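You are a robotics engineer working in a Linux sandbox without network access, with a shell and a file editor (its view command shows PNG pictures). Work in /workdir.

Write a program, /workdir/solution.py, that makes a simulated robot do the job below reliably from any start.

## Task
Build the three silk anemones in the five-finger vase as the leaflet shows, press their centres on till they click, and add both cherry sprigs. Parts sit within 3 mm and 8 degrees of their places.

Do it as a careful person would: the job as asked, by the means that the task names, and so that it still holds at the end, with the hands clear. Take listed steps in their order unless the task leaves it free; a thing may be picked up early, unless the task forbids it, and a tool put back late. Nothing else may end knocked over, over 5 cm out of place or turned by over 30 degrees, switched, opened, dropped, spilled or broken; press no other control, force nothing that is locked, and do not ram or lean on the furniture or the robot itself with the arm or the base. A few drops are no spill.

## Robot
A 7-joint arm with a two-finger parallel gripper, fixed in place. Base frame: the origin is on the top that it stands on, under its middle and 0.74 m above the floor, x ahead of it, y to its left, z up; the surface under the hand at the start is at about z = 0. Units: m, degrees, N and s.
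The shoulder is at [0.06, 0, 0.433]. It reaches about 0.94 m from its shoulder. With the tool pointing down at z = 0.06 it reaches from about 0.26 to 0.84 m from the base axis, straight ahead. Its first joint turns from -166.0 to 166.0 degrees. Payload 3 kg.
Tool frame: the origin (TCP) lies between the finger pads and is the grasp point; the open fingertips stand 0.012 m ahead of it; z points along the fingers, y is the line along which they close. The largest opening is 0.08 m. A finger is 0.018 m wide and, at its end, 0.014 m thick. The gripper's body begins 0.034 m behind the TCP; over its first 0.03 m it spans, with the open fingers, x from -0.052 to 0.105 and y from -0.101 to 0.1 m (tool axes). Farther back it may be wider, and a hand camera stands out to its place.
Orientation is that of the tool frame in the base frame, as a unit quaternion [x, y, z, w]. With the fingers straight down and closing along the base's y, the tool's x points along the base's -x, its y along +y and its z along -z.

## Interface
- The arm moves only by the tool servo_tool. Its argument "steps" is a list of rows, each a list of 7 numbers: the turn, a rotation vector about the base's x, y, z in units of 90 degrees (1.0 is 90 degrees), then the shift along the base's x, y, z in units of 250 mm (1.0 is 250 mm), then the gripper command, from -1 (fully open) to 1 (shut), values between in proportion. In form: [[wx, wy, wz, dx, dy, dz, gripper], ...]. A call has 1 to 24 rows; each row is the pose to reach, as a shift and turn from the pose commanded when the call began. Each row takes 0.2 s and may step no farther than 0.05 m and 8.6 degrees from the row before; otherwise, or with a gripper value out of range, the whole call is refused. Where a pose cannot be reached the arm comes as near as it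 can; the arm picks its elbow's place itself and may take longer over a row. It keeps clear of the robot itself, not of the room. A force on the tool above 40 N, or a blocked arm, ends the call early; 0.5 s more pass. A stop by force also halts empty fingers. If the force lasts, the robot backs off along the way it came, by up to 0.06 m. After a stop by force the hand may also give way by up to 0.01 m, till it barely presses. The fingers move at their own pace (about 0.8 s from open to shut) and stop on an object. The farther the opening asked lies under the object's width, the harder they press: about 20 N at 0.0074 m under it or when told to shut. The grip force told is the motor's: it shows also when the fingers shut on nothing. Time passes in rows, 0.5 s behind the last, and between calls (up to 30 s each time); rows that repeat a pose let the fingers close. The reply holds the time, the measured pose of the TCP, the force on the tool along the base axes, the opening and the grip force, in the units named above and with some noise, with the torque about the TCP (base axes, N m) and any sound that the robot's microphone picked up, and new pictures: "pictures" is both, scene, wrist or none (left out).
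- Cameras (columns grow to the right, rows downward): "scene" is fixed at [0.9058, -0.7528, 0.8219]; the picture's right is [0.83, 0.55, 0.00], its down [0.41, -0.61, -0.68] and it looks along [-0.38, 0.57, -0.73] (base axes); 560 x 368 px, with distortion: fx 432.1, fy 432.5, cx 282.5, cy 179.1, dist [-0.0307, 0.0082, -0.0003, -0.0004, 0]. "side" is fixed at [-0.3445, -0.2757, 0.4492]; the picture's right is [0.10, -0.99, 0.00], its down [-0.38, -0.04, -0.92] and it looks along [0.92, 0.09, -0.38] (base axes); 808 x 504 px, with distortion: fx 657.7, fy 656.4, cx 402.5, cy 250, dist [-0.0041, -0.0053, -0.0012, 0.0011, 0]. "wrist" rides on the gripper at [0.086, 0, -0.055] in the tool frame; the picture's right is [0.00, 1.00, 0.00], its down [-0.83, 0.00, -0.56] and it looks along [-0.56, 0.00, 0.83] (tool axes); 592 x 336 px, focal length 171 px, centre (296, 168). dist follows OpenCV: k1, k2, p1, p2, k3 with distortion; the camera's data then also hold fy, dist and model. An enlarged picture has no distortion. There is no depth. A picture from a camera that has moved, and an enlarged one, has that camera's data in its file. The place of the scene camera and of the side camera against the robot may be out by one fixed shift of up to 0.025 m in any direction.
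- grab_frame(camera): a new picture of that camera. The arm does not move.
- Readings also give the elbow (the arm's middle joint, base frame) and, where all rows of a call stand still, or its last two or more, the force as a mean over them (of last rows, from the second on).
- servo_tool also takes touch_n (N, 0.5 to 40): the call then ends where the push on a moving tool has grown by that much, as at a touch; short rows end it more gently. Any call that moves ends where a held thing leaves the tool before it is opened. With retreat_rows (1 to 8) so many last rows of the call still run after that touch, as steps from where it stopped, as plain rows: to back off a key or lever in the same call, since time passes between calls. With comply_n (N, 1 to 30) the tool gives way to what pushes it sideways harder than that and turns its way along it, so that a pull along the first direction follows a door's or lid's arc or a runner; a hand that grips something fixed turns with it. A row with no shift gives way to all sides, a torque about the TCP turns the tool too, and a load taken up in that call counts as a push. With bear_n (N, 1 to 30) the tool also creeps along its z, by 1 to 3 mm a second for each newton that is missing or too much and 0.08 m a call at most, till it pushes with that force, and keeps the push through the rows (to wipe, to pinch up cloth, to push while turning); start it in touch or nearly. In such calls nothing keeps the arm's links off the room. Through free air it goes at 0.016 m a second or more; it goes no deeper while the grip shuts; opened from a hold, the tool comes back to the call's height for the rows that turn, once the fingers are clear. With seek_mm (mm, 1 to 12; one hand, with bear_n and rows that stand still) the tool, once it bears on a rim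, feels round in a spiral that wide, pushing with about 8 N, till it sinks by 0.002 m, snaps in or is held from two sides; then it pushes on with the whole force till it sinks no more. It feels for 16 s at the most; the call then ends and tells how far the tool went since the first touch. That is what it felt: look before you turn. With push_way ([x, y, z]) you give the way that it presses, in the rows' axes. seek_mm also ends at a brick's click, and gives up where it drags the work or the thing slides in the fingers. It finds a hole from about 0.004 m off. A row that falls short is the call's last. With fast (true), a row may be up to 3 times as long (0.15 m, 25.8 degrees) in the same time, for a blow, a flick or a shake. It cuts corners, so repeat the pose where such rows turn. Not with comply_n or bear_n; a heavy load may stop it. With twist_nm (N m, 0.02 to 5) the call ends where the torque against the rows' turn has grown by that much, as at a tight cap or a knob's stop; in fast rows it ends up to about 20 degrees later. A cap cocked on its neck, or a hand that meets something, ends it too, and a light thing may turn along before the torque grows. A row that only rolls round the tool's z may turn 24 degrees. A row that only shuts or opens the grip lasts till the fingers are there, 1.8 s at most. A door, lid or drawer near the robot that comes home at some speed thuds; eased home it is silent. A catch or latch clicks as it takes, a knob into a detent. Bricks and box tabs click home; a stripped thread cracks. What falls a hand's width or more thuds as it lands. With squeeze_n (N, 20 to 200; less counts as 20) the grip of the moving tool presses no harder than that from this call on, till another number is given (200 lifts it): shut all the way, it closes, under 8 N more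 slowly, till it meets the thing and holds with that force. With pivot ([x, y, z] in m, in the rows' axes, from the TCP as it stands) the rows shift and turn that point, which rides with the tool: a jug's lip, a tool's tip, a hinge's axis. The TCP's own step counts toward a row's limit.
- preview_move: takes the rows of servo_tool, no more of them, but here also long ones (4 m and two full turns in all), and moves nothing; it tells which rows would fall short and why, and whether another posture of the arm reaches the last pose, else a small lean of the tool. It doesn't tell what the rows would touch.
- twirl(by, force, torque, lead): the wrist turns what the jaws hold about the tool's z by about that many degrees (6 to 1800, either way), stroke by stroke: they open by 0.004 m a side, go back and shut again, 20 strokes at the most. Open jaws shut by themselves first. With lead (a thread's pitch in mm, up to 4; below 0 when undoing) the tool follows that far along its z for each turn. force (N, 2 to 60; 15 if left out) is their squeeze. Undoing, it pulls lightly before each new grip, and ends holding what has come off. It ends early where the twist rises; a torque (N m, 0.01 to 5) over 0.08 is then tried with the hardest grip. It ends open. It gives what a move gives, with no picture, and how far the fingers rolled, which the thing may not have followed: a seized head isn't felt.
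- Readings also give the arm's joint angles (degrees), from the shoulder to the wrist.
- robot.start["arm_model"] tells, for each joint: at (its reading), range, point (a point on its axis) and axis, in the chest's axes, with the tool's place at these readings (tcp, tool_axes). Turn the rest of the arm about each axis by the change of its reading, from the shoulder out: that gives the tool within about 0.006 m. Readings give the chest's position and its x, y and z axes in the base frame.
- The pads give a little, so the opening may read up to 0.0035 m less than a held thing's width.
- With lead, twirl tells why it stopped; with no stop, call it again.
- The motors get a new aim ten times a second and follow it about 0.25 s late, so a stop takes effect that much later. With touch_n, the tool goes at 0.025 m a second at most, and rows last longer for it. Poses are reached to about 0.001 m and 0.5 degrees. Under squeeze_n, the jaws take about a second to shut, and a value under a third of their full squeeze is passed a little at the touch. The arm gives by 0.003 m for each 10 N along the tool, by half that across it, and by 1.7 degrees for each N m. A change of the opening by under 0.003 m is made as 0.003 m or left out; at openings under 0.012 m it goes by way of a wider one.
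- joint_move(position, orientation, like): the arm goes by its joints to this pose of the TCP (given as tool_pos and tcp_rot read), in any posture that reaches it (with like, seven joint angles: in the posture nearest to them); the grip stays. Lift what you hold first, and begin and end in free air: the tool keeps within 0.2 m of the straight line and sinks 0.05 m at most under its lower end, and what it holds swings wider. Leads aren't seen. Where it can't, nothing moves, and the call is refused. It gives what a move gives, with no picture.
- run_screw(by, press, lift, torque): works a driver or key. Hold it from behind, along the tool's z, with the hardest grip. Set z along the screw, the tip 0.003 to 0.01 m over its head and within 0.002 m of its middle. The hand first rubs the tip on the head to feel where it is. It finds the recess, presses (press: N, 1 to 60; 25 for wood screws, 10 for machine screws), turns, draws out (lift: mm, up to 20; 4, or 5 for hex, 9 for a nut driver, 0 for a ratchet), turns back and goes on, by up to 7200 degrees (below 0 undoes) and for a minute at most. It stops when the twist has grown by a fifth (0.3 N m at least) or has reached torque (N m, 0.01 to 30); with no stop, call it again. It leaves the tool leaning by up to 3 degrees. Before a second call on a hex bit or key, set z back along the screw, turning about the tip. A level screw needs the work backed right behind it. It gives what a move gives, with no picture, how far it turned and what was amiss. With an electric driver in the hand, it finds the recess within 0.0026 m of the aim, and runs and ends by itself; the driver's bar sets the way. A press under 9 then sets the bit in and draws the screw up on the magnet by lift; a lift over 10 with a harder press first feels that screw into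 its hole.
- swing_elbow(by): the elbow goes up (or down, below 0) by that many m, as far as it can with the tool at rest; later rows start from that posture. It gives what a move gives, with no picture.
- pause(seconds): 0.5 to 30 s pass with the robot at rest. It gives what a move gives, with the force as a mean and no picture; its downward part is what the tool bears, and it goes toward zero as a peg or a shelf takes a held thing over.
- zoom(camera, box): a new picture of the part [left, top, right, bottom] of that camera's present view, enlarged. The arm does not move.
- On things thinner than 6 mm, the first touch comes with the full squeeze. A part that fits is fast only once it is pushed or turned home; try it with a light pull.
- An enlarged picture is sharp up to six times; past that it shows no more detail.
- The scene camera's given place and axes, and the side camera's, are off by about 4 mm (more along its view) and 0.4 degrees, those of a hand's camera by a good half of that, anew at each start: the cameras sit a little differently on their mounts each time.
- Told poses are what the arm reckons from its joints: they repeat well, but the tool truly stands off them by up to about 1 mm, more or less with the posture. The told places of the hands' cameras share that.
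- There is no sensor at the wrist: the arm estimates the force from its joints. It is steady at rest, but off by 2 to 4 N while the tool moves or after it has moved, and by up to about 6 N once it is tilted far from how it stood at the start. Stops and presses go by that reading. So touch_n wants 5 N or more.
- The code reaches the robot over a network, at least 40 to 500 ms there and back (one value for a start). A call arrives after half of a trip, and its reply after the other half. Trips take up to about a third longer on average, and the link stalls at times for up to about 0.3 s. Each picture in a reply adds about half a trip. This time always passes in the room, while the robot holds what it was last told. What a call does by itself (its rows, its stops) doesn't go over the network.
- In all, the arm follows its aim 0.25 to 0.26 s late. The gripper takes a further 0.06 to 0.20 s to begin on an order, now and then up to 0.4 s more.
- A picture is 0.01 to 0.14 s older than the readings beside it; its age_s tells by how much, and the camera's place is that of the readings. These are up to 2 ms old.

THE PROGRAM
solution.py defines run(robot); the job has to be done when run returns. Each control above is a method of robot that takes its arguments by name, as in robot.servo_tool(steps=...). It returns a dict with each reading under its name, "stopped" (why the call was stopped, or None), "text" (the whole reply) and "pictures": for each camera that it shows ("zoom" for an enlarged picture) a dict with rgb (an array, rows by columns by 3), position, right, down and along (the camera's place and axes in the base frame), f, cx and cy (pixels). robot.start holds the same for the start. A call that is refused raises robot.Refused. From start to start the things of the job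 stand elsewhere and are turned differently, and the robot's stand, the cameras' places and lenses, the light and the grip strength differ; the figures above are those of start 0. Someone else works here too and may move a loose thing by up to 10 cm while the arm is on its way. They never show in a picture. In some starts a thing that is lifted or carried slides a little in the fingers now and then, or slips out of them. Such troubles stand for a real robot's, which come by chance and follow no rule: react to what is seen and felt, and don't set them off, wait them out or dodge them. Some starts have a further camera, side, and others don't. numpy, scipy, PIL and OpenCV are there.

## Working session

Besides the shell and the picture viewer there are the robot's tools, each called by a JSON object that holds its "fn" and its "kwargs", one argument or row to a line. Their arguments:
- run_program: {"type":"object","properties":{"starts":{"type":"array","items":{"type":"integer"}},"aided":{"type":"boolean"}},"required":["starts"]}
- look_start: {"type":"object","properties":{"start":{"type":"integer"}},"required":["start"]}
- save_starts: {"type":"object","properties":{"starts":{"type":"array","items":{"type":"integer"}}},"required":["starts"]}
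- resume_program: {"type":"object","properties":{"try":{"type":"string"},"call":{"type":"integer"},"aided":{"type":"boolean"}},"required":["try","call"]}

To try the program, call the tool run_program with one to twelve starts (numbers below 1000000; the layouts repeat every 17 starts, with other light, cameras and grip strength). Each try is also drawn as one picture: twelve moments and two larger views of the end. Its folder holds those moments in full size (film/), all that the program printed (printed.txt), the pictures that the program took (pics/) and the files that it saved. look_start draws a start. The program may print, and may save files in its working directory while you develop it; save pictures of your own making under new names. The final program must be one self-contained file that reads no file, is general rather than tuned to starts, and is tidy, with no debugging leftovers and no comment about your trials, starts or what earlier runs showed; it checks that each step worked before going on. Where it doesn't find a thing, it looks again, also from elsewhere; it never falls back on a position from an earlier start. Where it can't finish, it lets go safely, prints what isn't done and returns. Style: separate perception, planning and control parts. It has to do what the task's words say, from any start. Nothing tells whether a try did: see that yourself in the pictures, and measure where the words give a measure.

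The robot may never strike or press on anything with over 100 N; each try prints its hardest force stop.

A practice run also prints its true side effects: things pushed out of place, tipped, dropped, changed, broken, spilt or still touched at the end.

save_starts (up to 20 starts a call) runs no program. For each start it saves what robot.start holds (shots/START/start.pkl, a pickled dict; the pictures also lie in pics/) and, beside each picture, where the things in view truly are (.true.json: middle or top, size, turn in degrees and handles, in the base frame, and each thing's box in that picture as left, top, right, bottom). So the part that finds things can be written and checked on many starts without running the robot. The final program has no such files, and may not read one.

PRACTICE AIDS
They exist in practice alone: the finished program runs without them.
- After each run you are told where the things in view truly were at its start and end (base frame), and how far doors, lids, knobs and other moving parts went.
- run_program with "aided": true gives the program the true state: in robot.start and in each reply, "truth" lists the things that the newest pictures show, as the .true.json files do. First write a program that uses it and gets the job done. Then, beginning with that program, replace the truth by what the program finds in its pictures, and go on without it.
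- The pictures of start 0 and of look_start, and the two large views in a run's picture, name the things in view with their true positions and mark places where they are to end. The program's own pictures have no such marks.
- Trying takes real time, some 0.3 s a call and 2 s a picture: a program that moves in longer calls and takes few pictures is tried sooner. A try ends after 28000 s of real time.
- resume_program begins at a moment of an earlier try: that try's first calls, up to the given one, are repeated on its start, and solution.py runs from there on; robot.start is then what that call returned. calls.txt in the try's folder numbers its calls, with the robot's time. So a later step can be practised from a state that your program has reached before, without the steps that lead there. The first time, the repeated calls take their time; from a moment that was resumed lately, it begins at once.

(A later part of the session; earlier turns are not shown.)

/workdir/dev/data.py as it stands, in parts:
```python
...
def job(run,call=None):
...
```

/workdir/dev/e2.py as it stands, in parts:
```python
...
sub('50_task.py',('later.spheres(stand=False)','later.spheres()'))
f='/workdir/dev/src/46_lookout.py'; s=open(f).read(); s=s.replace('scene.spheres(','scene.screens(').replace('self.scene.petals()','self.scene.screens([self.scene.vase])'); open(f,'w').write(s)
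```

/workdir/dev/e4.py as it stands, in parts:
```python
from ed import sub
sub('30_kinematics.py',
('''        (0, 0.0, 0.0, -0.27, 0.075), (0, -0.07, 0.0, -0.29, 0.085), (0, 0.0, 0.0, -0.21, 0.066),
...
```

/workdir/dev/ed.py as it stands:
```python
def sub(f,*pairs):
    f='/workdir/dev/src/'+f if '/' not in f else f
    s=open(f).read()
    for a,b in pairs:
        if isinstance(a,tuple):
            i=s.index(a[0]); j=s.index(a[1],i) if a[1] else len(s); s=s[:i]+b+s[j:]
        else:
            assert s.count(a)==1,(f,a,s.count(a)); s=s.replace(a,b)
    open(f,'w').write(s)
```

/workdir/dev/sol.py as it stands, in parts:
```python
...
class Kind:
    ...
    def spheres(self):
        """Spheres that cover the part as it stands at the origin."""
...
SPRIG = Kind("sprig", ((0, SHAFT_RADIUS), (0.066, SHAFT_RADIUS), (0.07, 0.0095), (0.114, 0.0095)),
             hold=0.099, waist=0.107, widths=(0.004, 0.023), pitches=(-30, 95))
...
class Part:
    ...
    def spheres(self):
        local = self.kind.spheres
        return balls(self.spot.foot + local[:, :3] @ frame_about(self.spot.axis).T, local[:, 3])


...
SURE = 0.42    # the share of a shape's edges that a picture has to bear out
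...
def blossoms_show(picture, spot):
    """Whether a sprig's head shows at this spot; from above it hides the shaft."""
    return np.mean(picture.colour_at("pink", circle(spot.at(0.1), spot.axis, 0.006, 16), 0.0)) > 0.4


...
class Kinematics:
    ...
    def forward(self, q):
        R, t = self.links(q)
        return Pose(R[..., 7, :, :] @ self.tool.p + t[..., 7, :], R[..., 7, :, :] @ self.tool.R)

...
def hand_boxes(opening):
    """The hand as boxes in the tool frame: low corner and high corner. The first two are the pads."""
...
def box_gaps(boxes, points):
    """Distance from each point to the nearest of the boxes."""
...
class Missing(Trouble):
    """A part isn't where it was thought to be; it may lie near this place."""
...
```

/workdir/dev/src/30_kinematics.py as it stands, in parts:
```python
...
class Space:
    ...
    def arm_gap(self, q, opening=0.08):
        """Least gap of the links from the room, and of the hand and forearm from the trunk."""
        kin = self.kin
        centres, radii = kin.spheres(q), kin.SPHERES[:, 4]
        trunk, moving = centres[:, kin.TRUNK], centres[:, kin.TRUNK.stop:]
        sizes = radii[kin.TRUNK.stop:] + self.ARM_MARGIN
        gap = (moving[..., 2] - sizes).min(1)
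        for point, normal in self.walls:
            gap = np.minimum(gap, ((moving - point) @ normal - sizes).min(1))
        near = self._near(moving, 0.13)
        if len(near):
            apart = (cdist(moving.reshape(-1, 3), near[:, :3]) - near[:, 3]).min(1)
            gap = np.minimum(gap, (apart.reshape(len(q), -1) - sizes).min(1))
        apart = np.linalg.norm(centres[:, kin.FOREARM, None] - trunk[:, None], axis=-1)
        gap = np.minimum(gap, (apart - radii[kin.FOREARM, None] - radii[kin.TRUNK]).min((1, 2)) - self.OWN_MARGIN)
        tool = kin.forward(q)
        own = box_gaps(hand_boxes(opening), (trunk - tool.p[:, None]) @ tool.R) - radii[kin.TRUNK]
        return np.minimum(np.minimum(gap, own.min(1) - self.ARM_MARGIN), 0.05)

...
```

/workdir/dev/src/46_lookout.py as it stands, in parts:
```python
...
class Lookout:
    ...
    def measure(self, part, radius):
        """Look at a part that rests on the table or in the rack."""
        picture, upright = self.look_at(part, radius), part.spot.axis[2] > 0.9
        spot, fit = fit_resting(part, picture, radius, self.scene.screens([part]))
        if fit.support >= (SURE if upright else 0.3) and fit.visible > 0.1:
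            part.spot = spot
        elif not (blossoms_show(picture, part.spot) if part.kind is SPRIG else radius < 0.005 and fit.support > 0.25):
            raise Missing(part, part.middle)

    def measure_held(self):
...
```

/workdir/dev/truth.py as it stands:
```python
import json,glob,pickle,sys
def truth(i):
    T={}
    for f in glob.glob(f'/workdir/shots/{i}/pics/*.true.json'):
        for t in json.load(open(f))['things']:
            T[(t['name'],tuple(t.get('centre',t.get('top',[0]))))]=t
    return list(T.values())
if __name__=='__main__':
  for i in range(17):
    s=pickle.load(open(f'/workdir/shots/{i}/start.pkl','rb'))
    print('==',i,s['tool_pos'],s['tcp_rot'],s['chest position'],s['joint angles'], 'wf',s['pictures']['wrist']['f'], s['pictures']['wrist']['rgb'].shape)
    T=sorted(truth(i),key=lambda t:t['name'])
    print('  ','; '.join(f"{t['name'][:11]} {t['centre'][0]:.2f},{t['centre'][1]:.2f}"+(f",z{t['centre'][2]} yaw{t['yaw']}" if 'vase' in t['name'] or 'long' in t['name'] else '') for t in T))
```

View /workdir/dev/m.png

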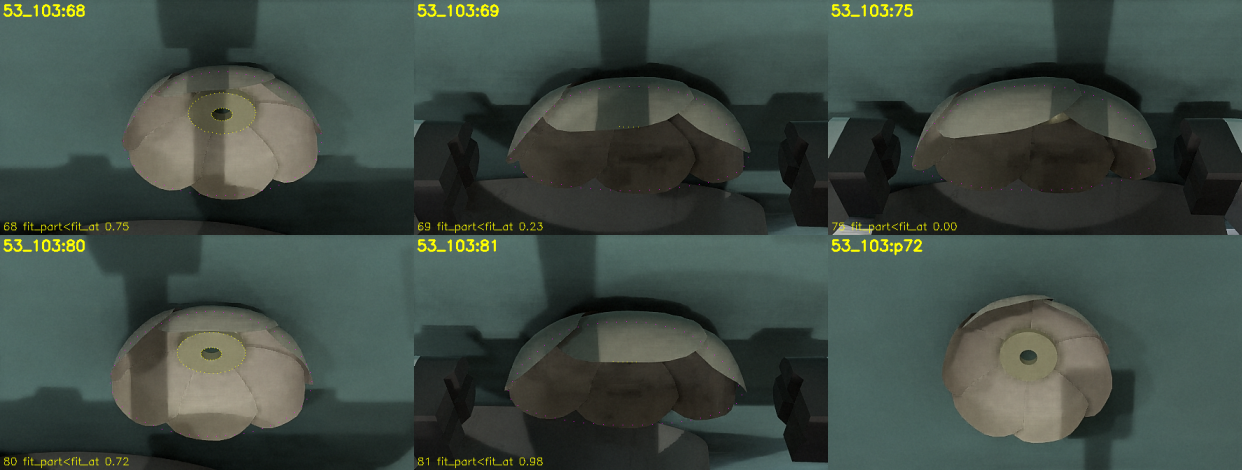

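```bash
cd /workdir/dev; grep -h "REFUSED" ../runs/0[3-5]*/log.txt | grep -o '\[ *[-0-9. ]*\]$' | sort | uniq -c | sort -rn | head -50; grep -c REFUSED ../runs/0[3-5]*/log.txt | grep -v ':0'; grep -h "robot's body\|itself" ../runs/0[3-5]*/log.txt | cut -c1-200 | head
```

```text
     71 [  -0.   19.  -24.  168. -124.   -8.  -60.]
     22 [  25.   20.  -36.  167. -130.   -9.  -80.]
      8 [  -1.   19.  -23.  167. -127.   -8.  -56.]
      6 [  -2.   19.  -21.  167. -130.   -9.  -53.]
      4 [  25.   20.  -34.  166. -133.   -9.  -76.]
      4 [  19.   20.  -32.  166. -131.   -9.  -72.]
      4 [  18.   20.  -31.  166. -131.   -9.  -71.]
      4 [  -2.   19.  -20.  166. -132.   -9.  -50.]
      4 [   3.   19.  -25.  167. -127.   -8.  -61.]
      3 [  26.   20.  -36.  167. -129.   -9.  -80.]
      3 [   6.   19.  -25.  167. -130.   -8.  -62.]
      3 [   6.   19.  -25.  167. -129.   -8.  -62.]
      2 [-121.    5.   69.  170.   -9.   -8. -176.]
      2 [ -89.   24.   35.  158.  -95.  -22. -180.]
      2 [  21.   20.  -32.  166. -133.   -9.  -72.]
      2 [  19.   20.  -32.  166. -131.   -9.  -71.]
      2 [  19.   20.  -32.  166. -130.   -9.  -72.]
      2 [  18.   20.  -31.  166. -132.   -9.  -71.]
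      2 [  18.   20.  -31.  166. -131.   -9.  -72.]
      2 [  18.   20.  -31.  166. -130.   -9.  -73.]
      2 [  17.   20.  -30.  166. -133.   -9.  -70.]
      2 [  13.   10.  -22.  165.   19.  -19. -156.]
      2 [   5.   19.  -26.  167. -126.   -9.  -62.]
      2 [   4.   19.  -25.  167. -127.   -9.  -61.]
      2 [   3.   19.  -25.  167. -126.   -9.  -62.]
      2 [   3.   19.  -24.  167. -128.   -8.  -61.]
      2 [   2.   19.  -24.  167. -128.   -9.  -58.]
      1 [-58.   5.  17. 158.  72.   2.  16.]
      1 [-33. -40.  20. 151. 100.  19.  56.]
      1 [-25.  15. -20. 155.  16. -12.  12.]
      1 [-152.   24.  128.  169.   71.   16.   48.]
      1 [-123.    5.   71.  170.   -6.   -7. -176.]
      1 [-122.   15.  118.  156.  147.   -5.   37.]
      1 [-118.   12.   51.  157.  147.  -18.   44.]
      1 [-105.    3.   68.  172.   53.  -15.   36.]
      1 [ 20.  -8. -48. 160. 113. -27. -24.]
      1 [ 13.  23.  -3. 134.  52.  21. -17.]
      1 [ 11.  26.  -5. 133.  56.  26.   5.]
      1 [ -77.    4.   33.  167.  -22.   -7. -164.]
      1 [ -74.   17.   22.  154.  -26.  -15. -176.]
      1 [ -66.   -1.    4.  165.  -26.    7. -136.]
      1 [ -5.  -4. -19. 143.  56.  14. -12.]
      1 [ -34.   22.    6.  125.    1.   64. -200.]
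      1 [ -29.   22.    1.  125.    6.   65. -196.]
      1 [ -25.  -22.   23.  167.   34.   20. -204.]
      1 [ -25.   22.   -4.  125.    8.   65. -196.]
      1 [ -25.    8.   10.  170.   36.   -5. -176.]
      1 [ -14.   -9.    3.  168.   23.    5. -196.]
      1 [  21.   20.  -32.  166. -132.   -9.  -73.]
      1 [  20.   20.  -32.  166. -133.   -9.  -72.]
../runs/030_start18/log.txt:167
../runs/030_start20/log.txt:3
../runs/030_start21/log.txt:1
../runs/030_start25/log.txt:5
../runs/030_start28/log.txt:5
../runs/034_start17/log.txt:1
../runs/034_start28/log.txt:4
../runs/047_start85/log.txt:1
../runs/047_start86/log.txt:1
../runs/047_start91/log.txt:1
../runs/047_start94/log.txt:5
../runs/047_start95/log.txt:1
../runs/047_start96/log.txt:1
../runs/053_start102/log.txt:1
../runs/053_start103/log.txt:17
../runs/053_start108/log.txt:1
[252]    ~ out of reach, approached as far as the arm can: row 2 (row 2: the arm would meet the robot's body; short by 0.014 m and 0.0 degrees) F [-1.   1.1  0.5]
[270]    ~ out of reach, approached as far as the arm can: row 1 (row 1: the arm would meet the robot's body; short by 0.001 m and 4.0 degrees) F [0.1 1.2 0.5]
[273]    ~ out of reach, approached as far as the arm can: row 1 (row 1: the arm would meet the robot's body; short by 0.001 m and 3.0 degrees) F [-0.5  3.1  1.1]
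[280]    ~ out of reach, approached as far as the arm can: row 2 (row 2: the arm would meet the robot's body; short by 0.014 m and 0.0 degrees) F [-1.   0.4  1.7]
[294]    ~ out of reach, approached as far as the arm can: row 1 (row 1: the arm would meet the robot's body; short by 0.001 m and 3.0 degrees) F [-0.3  0.8 -0.8]
[303]    ~ out of reach, approached as far as the arm can: row 2 (row 2: the arm would meet the robot's body; short by 0.013 m and 0.0 degrees) F [0.  1.6 2.1]
[320]    ~ out of reach, approached as far as the arm can: row 1 (row 1: the arm would meet the robot's body; short by 0.001 m and 5.0 degrees) F [-1.1  2.7  1.9]
[322]    ~ out of reach, approached as far as the arm can: row 1 (row 1: the arm would meet the robot's body; short by 0.001 m and 3.0 degrees) F [-1.7  1.3  0.5]
[329]    ~ out of reach, approached as far as the arm can: row 2 (row 2: the arm would meet the robot's body; short by 0.013 m and 0.0 degrees) F [-1.5  0.1  0. ]
[347]    ~ out of reach, approached as far as the arm can: row 1 (row 1: the arm would meet the robot's body; short by 0.001 m and 4.0 degrees) F [-0.7  1.8 -0.4]
```

```bash
cd /workdir/dev; cat > t.py <<'E'
from data import *
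np.set_printoptions(precision=3,suppress=True,linewidth=200)
j=job('053_start103',236); kin=j.mover.kin
for q in ([-1,19,-23,167,-127,-8,-56],[25,20,-36,167,-130,-9,-80],[50,31,-16,168,86,16,116],[18,41,-30,159,-107,-17,-84],[44,31,-9,168,82,10,112],[-121,5,69,170,-9,-8,-176],[-89,24,35,158,-95,-22,-180],[13,10,-22,165,19,-19,-156],[-76,2,39,167,147,9,-164]):
    q=np.radians([q]); c=kin.spheres(q); r=kin.SPHERES[:,4]; tr=c[:,kin.TRUNK]
    ap=np.linalg.norm(c[:,kin.FOREARM,None]-tr[:,None],axis=-1)-r[kin.FOREARM,None]-r[kin.TRUNK]
    tool=kin.forward(q); loc=(tr-tool.p[:,None])@tool.R
    own=np.array([S.box_gaps(b[None],loc)-r[kin.TRUNK] for b in S.hand_boxes(0.08)])[:,0]
    print(np.degrees(q[0]),'fore',ap.min().round(3),np.unravel_index(ap[0].argmin(),ap[0].shape),'hand',own.min().round(3),np.unravel_index(own.argmin(),own.shape),tool.p[0])
E
python3 t.py
```

```text
[  -1.   19.  -23.  167. -127.   -8.  -56.] fore 0.041 (np.int64(2), np.int64(8)) hand 0.022 (np.int64(8), np.int64(1)) [ 0.21  -0.005  0.124]
[  25.   20.  -36.  167. -130.   -9.  -80.] fore 0.028 (np.int64(2), np.int64(8)) hand 0.017 (np.int64(8), np.int64(1)) [0.203 0.007 0.126]
[ 50.  31. -16. 168.  86.  16. 116.] fore 0.059 (np.int64(5), np.int64(4)) hand 0.036 (np.int64(8), np.int64(0)) [0.205 0.008 0.069]
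[  18.   41.  -30.  159. -107.  -17.  -84.] fore 0.05 (np.int64(3), np.int64(5)) hand 0.034 (np.int64(8), np.int64(0)) [0.203 0.004 0.064]
[ 44.  31.  -9. 168.  82.  10. 112.] fore 0.055 (np.int64(5), np.int64(4)) hand 0.034 (np.int64(8), np.int64(0)) [0.207 0.009 0.068]
[-121.    5.   69.  170.   -9.   -8. -176.] fore 0.046 (np.int64(4), np.int64(10)) hand 0.162 (np.int64(11), np.int64(10)) [ 0.316 -0.269  0.206]
[ -89.   24.   35.  158.  -95.  -22. -180.] fore 0.072 (np.int64(1), np.int64(11)) hand 0.13 (np.int64(12), np.int64(10)) [ 0.392 -0.107  0.206]
[  13.   10.  -22.  165.   19.  -19. -156.] fore 0.124 (np.int64(5), np.int64(6)) hand 0.216 (np.int64(11), np.int64(6)) [ 0.456 -0.125  0.209]
[ -76.    2.   39.  167.  147.    9. -164.] fore 0.057 (np.int64(7), np.int64(10)) hand 0.051 (np.int64(9), np.int64(2)) [ 0.242 -0.167  0.163]
```

```bash
cd /workdir/dev; python3 - <<'E'
from ed import sub
sub('30_kinematics.py',("own.min(1) - self.ARM_MARGIN), 0.05)","own.min(1) - 0.8 * self.OWN_MARGIN), 0.05)"))
sub('46_lookout.py',('''        if fit.support >= (SURE if upright else 0.3) and fit.visible > 0.1:
            part.spot = spot
        elif not (blossoms_show(picture, part.spot) if part.kind is SPRIG else radius < 0.005 and fit.support > 0.25):
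            raise Missing(part, part.middle)
''','''        hardly_shows = radius < 0.005 and (fit.support > 0.25 or fit.visible <= 0.1)
        if fit.support >= (SURE if upright else 0.3) and fit.visible > 0.1:
            part.spot = spot
        elif not (blossoms_show(picture, part.spot) if part.kind is SPRIG else hardly_shows):
            raise Missing(part, part.middle)
'''))
E
cd ../runs; grep -n "FALLEN centre" 0[3-5]*/log.txt | cut -c1-150 | head -60; sed -n 1,229p ../dev/src/22_survey.py | sed -n '150,229p'; cat ../dev/src/20_pictures.py
```

```text
030_start17/log.txt:214:[399] FALLEN centre None 0.3
030_start17/log.txt:227:[403] FALLEN centre (array([ 346.66, -367.93,   10.  ]), array([0., 0., 1.])) 0.43
030_start17/log.txt:245:[414] FALLEN centre None 0.3
030_start17/log.txt:258:[418] FALLEN centre (array([ 346.55, -368.25,   10.  ]), array([0., 0., 1.])) 0.41
030_start17/log.txt:276:[429] FALLEN centre (array([ 346.92, -368.12,   10.  ]), array([0., 0., 1.])) 0.43
030_start17/log.txt:294:[442] FALLEN centre (array([ 346.79, -367.92,   10.  ]), array([0., 0., 1.])) 0.45
030_start17/log.txt:312:[455] FALLEN centre (array([ 346.59, -367.95,   10.  ]), array([0., 0., 1.])) 0.47
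030_start17/log.txt:330:[468] FALLEN centre (array([ 346.44, -368.16,   10.  ]), array([0., 0., 1.])) 0.5
030_start17/log.txt:348:[480] FALLEN centre None 0.3
030_start17/log.txt:361:[484] FALLEN centre (array([ 346.86, -368.27,   10.  ]), array([0., 0., 1.])) 0.44
030_start17/log.txt:379:[495] FALLEN centre None 0.3
030_start17/log.txt:392:[499] FALLEN centre (array([ 346.5 , -367.96,   10.  ]), array([0., 0., 1.])) 0.48
030_start17/log.txt:410:[510] FALLEN centre None 0.3
030_start17/log.txt:423:[516] FALLEN centre None 0.3
030_start17/log.txt:436:[520] FALLEN centre (array([ 346.4 , -368.37,   10.  ]), array([0., 0., 1.])) 0.46
030_start17/log.txt:454:[532] FALLEN centre (array([ 346.76, -367.85,   10.  ]), array([0., 0., 1.])) 0.47
030_start17/log.txt:472:[543] FALLEN centre (array([ 346.77, -368.23,   10.  ]), array([0., 0., 1.])) 0.42
030_start17/log.txt:498:[562] FALLEN centre None 0.3
030_start17/log.txt:511:[567] FALLEN centre None 0.3
030_start17/log.txt:524:[571] FALLEN centre None 0.3
030_start17/log.txt:544:[601] FALLEN centre None 0.3
030_start17/log.txt:557:[606] FALLEN centre None 0.3
030_start17/log.txt:570:[612] FALLEN centre (array([ 529.73, -237.95,   10.  ]), array([0., 0., 1.])) 0.44
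030_start17/log.txt:588:[624] FALLEN centre None 0.3
030_start17/log.txt:601:[628] FALLEN centre None 0.3
030_start17/log.txt:614:[633] FALLEN centre (array([ 529.7, -238. ,   10. ]), array([0., 0., 1.])) 0.56
030_start17/log.txt:632:[645] FALLEN centre None 0.3
030_start17/log.txt:645:[649] FALLEN centre (array([ 201.  , -320.05,   10.  ]), array([0., 0., 1.])) 0.41
030_start17/log.txt:663:[660] FALLEN centre None 0.3
030_start17/log.txt:676:[664] FALLEN centre None 0.3
030_start17/log.txt:689:[668] FALLEN centre (array([ 200.64, -320.28,   10.  ]), array([0., 0., 1.])) 0.44
030_start17/log.txt:753:[761] FALLEN centre None 0.3
030_start17/log.txt:766:[767] FALLEN centre (array([ 600.6 , -169.97,   10.  ]), array([0., 0., 1.])) 0.46
030_start17/log.txt:784:[779] FALLEN centre None 0.3
030_start17/log.txt:797:[784] FALLEN centre (array([ 600.74, -169.72,   10.  ]), array([0., 0., 1.])) 0.43
030_start17/log.txt:815:[797] FALLEN centre (array([ 347.09, -368.66,   10.  ]), array([0., 0., 1.])) 0.41
030_start17/log.txt:833:[809] FALLEN centre None 0.3
030_start17/log.txt:846:[813] FALLEN centre (array([ 346.67, -368.02,   10.  ]), array([0., 0., 1.])) 0.51
030_start17/log.txt:864:[827] FALLEN centre None 0.3
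030_start17/log.txt:877:[831] FALLEN centre (array([ 346.51, -368.37,   10.  ]), array([0., 0., 1.])) 0.43
030_start17/log.txt:895:[843] FALLEN centre (array([ 346.67, -368.02,   10.  ]), array([0., 0., 1.])) 0.55
030_start17/log.txt:921:[861] FALLEN centre None 0.3
030_start17/log.txt:934:[866] FALLEN centre None 0.3
030_start17/log.txt:947:[870] FALLEN centre (array([ 347.23, -368.26,   10.  ]), array([0., 0., 1.])) 0.37
030_start17/log.txt:965:[881] FALLEN centre None 0.3
030_start17/log.txt:978:[885] FALLEN centre (array([ 347.28, -368.36,   10.  ]), array([0., 0., 1.])) 0.32
030_start17/log.txt:996:[896] FALLEN centre None 0.3
030_start17/log.txt:1009:[904] FALLEN centre None 0.3
030_start17/log.txt:1022:[908] FALLEN centre (array([ 346.59, -367.81,   10.  ]), array([0., 0., 1.])) 0.43
030_start17/log.txt:1040:[920] FALLEN centre None 0.3
030_start17/log.txt:1053:[924] FALLEN centre None 0.3
030_start17/log.txt:1066:[928] FALLEN centre (array([ 346.45, -368.2 ,   10.  ]), array([0., 0., 1.])) 0.41
030_start17/log.txt:1084:[941] FALLEN centre None 0.3
030_start17/log.txt:1097:[946] FALLEN centre (array([ 346.5 , -367.98,   10.  ]), array([0., 0., 1.])) 0.44
030_start17/log.txt:1115:[958] FALLEN centre None 0.3
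030_start17/log.txt:1128:[962] FALLEN centre None 0.3
030_start17/log.txt:1141:[966] FALLEN centre (array([ 346.37, -368.28,   10.  ]), array([0., 0., 1.])) 0.47
030_start17/log.txt:1159:[980] FALLEN centre None 0.3
030_start17/log.txt:1172:[984] FALLEN centre (array([ 346.39, -368.24,   10.  ]), array([0., 0., 1.])) 0.45
030_start17/log.txt:1190:[996] FALLEN centre None 0.3
            around = outline + unit((outline - middle) * [1, 1, 0]) * 0.007
            free = np.mean(picture.colour_at("table", around, 0.0) > 0.3)
            if colour == "plain":
                inner = picture.sample(picture.tones, (uv + uv.mean(0)) / 2)[:, 2]
                outer = picture.sample(picture.tones, picture.project(around))[:, 2]
                darker = np.median(outer) - np.median(inner)
                name = "dark" if darker > (0.1 if length < 0.035 else 0.6) else "white"
            else:
                name = colour
            found.append(Blob(name, middle, length, width, angle_between(picture.eye - middle, UP), free))
    return found


def kind_of(blob):
    """The small part that the blob is, if it is one that stands by itself."""
    size = blob.width if blob.slant > 25 else (blob.width + blob.length) / 2
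    if blob.length > min(1.7 * blob.width + 0.006, 0.085) or blob.free < 0.5 or blob.colour == "pink":
        return None
    if blob.colour == "dark":
        return CENTRE if 0.01 < size < 0.027 else None
    if blob.colour == "green":
        return CALYX if 0.018 < size < 0.036 else None
    return None if size < 0.033 else SMALL_RING if size < 0.0515 else LARGE_RING


def bare_views(pictures, point):
    """How many of the pictures show nothing but the table at this point."""
    return sum(picture.colour_at("table", circle(point, UP, 0.004, 8)).mean() > 0.8 for picture in pictures)


def shows_gone(part, pictures):
    return part.kind not in RODS and bare_views(pictures, part.middle) > 1


def find_loose(pictures, table, blockers):
    """The small parts that lie on the table, the best seen first."""
    groups = []
    for blob in sorted((blob for picture in pictures for blob in blobs_in(picture, table, blockers) if kind_of(blob)),
                       key=lambda blob: blob.slant):
        group = next((group for group in groups if group[0].colour == blob.colour
                      and np.linalg.norm(group[0].middle - blob.middle) < 0.016), None)
        group.append(blob) if group else groups.append([blob])
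    parts = []
    for group in sorted(groups, key=len, reverse=True):
        weights = np.array([np.cos(np.radians(blob.slant)) ** 6 for blob in group])
        middle = weights @ [blob.middle for blob in group] / weights.sum()
        kinds = [kind_of(blob) for blob in group]
        kind = max(kinds, key=lambda kind: weights[[other is kind for other in kinds]].sum())
        apart = np.min(np.linalg.norm(blockers[:, :3] - middle - UP * 0.008, axis=1) - blockers[:, 3])
        if apart > 0 and bare_views(pictures, middle + UP * 0.008) < len(group):
            parts.append(Part(kind, group[0].colour, Spot(middle, UP)))
    return parts


def likeness(picture, colour):
    """How much each pixel looks like a part of this colour."""
    if colour != "dark":
        return picture.colour("plain" if colour == "white" else colour)
    light, table = picture.tones[..., 2], picture.colour("table")
    darker = np.average(light, weights=table + 1e-6) - light
    return (np.clip(darker / 0.3, 0, 1) * (1 - table) * (1 - picture.colour("green"))).astype(np.float32)


def stray_places(kind, colour, pictures, table, known):
    """Where on the table the pictures show this colour outside the known spheres, the likeliest first."""
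    grid = table.grid(0.002)
    points = grid.points(0.008)
    inland, total, views = table.room(points) > 0.01, np.zeros(points.shape[:2]), 0
    for picture in pictures:
        uv = picture.project(points)
        seen = inland & picture.inside(uv) & (picture.sample(picture.mask_of(known, 0.002), uv) < 0.5)
        like = picture.sample(likeness(picture, colour), uv)
        seen[seen & (like > 0.2)] = ~picture.behind_hand(points[seen & (like > 0.2)], 0.004)
        total, views = total + like * seen, views + seen
    evidence = total / np.maximum(views, 1)
    labels, count = ndimage.label(ndimage.binary_dilation(evidence > 0.4, iterations=2))
    due = 0.0006 if kind is SPRIG else 2 * SHAFT_RADIUS * kind.height if kind in STEMS else 2.8 * kind.radius ** 2
    shares = ndimage.sum_labels(evidence, labels, range(1, count + 1)) * grid.cell ** 2 / due
    best = [i + 1 for i in np.argsort(np.abs(np.log(shares))) if 0.15 < shares[i] < 6]
    return [grid.place(np.argwhere(labels == label).mean(0)[::-1]) for label in best]

# ======================================================================================
# Perception: pictures and colours
# ======================================================================================

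# For each colour, the margins by which the tones a and b lie inside its bounds.
COLOURS = {
    "table": lambda a, b: [(a - 0.075) / 0.05, (b + 0.24) / 0.08, (0.16 - b) / 0.1, (a + b + 0.05) / 0.07],
    "red": lambda a, b: [(-0.5 - a) / 0.3, (b + 0.38) / 0.1, (0.2 - b) / 0.08],
    "blue": lambda a, b: [(b - 0.24) / 0.16, (a + 0.08) / 0.1],
    "green": lambda a, b: [(-0.25 - b) / 0.12, (a - 0.06) / 0.08],
    "pink": lambda a, b: [(-0.25 - a) / 0.12, (a + 0.85) / 0.2, (b + 0.01) / 0.06],
    "wood": lambda a, b: [(-0.04 - a) / 0.08, (-0.3 - b) / 0.1],
    "bark": lambda a, b: [(-0.12 - a) / 0.1, (0.02 - b) / 0.1],
    "gold": lambda a, b: [(-0.04 - a) / 0.08, (-0.55 - b) / 0.15],
    "plain": lambda a, b: [(0.075 - a) / 0.05, (a + 0.3) / 0.08, (b + 0.38) / 0.08, (0.26 - b) / 0.08],
}


class Picture:
    """A picture with its camera. Pixel coordinates have the first pixel's middle at (0.5, 0.5)."""

    def __init__(self, data, error=None, tool=None, opening=None, cast=None):
        self.data, self.tool, self.opening, self.cast = data, tool, opening, cast
        self.rgb = np.asarray(data["rgb"])
        self.size = np.array(self.rgb.shape[1::-1], float)
        self.focal = np.array([data["f"], data.get("fy", data["f"])], float)
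        self.centre = np.array([data["cx"], data["cy"]], float)
        self.dist = data.get("dist")
        self._colours = {}
        u, _, v = np.linalg.svd(np.stack([data["right"], data["down"], data["along"]], 1))
        self.told = Pose(np.array(data["position"], float), u @ v)
        self.correct(np.zeros(6) if error is None else error)

    def correct(self, error):
        """Apply the camera's mounting error: a shift and a turn in its own axes."""
        self.error, self.eye, self.R = error, self.told.to_base(error[:3]), self.told.R @ turn(error[3:])
        return self

    def project(self, points):
        local = (np.asarray(points) - self.eye) @ self.R
        xy = local[..., :2] / np.maximum(local[..., 2:], 1e-4)
        if self.dist is not None:
            k1, k2, p1, p2, k3 = self.dist
            x, y = np.moveaxis(np.clip(xy, -1.6, 1.6), -1, 0)
            r2 = x * x + y * y
            xy = xy * (1 + r2 * (k1 + r2 * (k2 + r2 * k3)))[..., None] + np.stack(
                [2 * p1 * x * y + p2 * (r2 + 2 * x * x), p1 * (r2 + 2 * y * y) + 2 * p2 * x * y], -1)
        return self.centre + self.focal * xy

    def rays(self, uv):
        xy = (np.asarray(uv) - self.centre) / self.focal
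        return unit(np.concatenate([xy, np.ones_like(xy[..., :1])], -1) @ self.R.T)

    def on_plane(self, uv, point, normal=UP):
        rays = self.rays(uv)
        return self.eye + rays * (((point - self.eye) @ normal) / (rays @ normal))[..., None]

    def inside(self, uv, border=1.0):
        return np.all((uv > border) & (uv < self.size - border), -1)

    def scale(self, point):
        """Pixels for a metre at this point."""
        return self.focal[0] / max((point - self.eye) @ self.R[:, 2], 1e-3)

    def sample(self, image, uv):
        """Values of an image of this picture's size at many places."""
        flat = np.clip(np.reshape(uv, (-1, 2)) - 0.5, -9, 9000).astype(np.float32)
        count, width = len(flat), 512
        flat = np.resize(flat, (-(-max(count, 1) // width), width, 2))
        values = cv2.remap(image, flat, None, cv2.INTER_LINEAR, borderMode=cv2.BORDER_REPLICATE)
        return values.reshape((-1,) + image.shape[2:])[:count].reshape(np.shape(uv)[:-1] + image.shape[2:])

    def behind_hand(self, points, grow=0.0006):
        """Which points the robot's own fingers or hand cover in this picture."""
        hidden = np.zeros(np.shape(points)[:-1], bool)
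        if self.tool is None:
            return hidden
        eye = self.tool.to_tool(self.eye)
        way = self.tool.to_tool(points) - eye
        way = np.where(np.abs(way) < 1e-9, 1e-9, way)
        for low, high in hand_boxes(self.opening)[:7]:
            a, b = (low - grow - eye) / way, (high + grow - eye) / way
            enter, leave = np.minimum(a, b).max(-1), np.maximum(a, b).min(-1)
            hidden |= (enter < leave) & (enter > 0) & (enter < 1)
        return hidden

    def mask_of(self, spheres, grow):
        """An image that is 1 where the spheres show."""
        mask = np.zeros(self.rgb.shape[:2], np.float32)
        depths = (spheres[:, :3] - self.eye) @ self.R[:, 2]
        for uv, radius, depth in zip(self.project(spheres[:, :3]), spheres[:, 3] + grow, depths):
            if depth > 0.03:
                cv2.circle(mask, (int(uv[0]), int(uv[1])), int(radius * self.focal[0] / depth + 0.5), 1, -1)
        return mask

    @cached_property
    def smooth(self):
        return cv2.GaussianBlur(self.rgb.astype(np.float32), (0, 0), 0.7)

    @cached_property
    def raw_tones(self):
        """Log of green over red, of blue over green and of the brightest channel."""
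        logs = np.log(self.smooth + 4)
        return np.dstack([logs[..., 1] - logs[..., 0], logs[..., 2] - logs[..., 1], logs.max(2)])

    def own_cast(self):
        """How far the tones of the table, the greenest wide surface in view, are off their due."""
        a, b = self.raw_tones[..., 0], self.raw_tones[..., 1]
        teal = (a > 0.05) & (np.abs(b) < 0.22) & (a + b > -0.06)
        if teal.mean() < 0.03:
            return np.zeros(3)
        teal &= a > np.percentile(a[teal], 85) - 0.1
        return np.array([np.median(a[teal]) - 0.22, np.median(b[teal]) + 0.05, 0.0])

    @cached_property
    def tones(self):
        return (self.raw_tones - (self.own_cast() if self.cast is None else self.cast)).astype(np.float32)

    def colour(self, name):
        """1 where the picture clearly has this colour, 0 where it clearly has not."""
        if name not in self._colours:
            margins = COLOURS[name](self.tones[..., 0], self.tones[..., 1])
            self._colours[name] = np.clip(0.5 + np.minimum.reduce(margins) / 2, 0, 1).astype(np.float32)
        return self._colours[name]

    def colour_at(self, name, points, unseen=np.nan):
        uv = self.project(points)
        return np.where(self.inside(uv), self.sample(self.colour(name), uv), unseen)
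```

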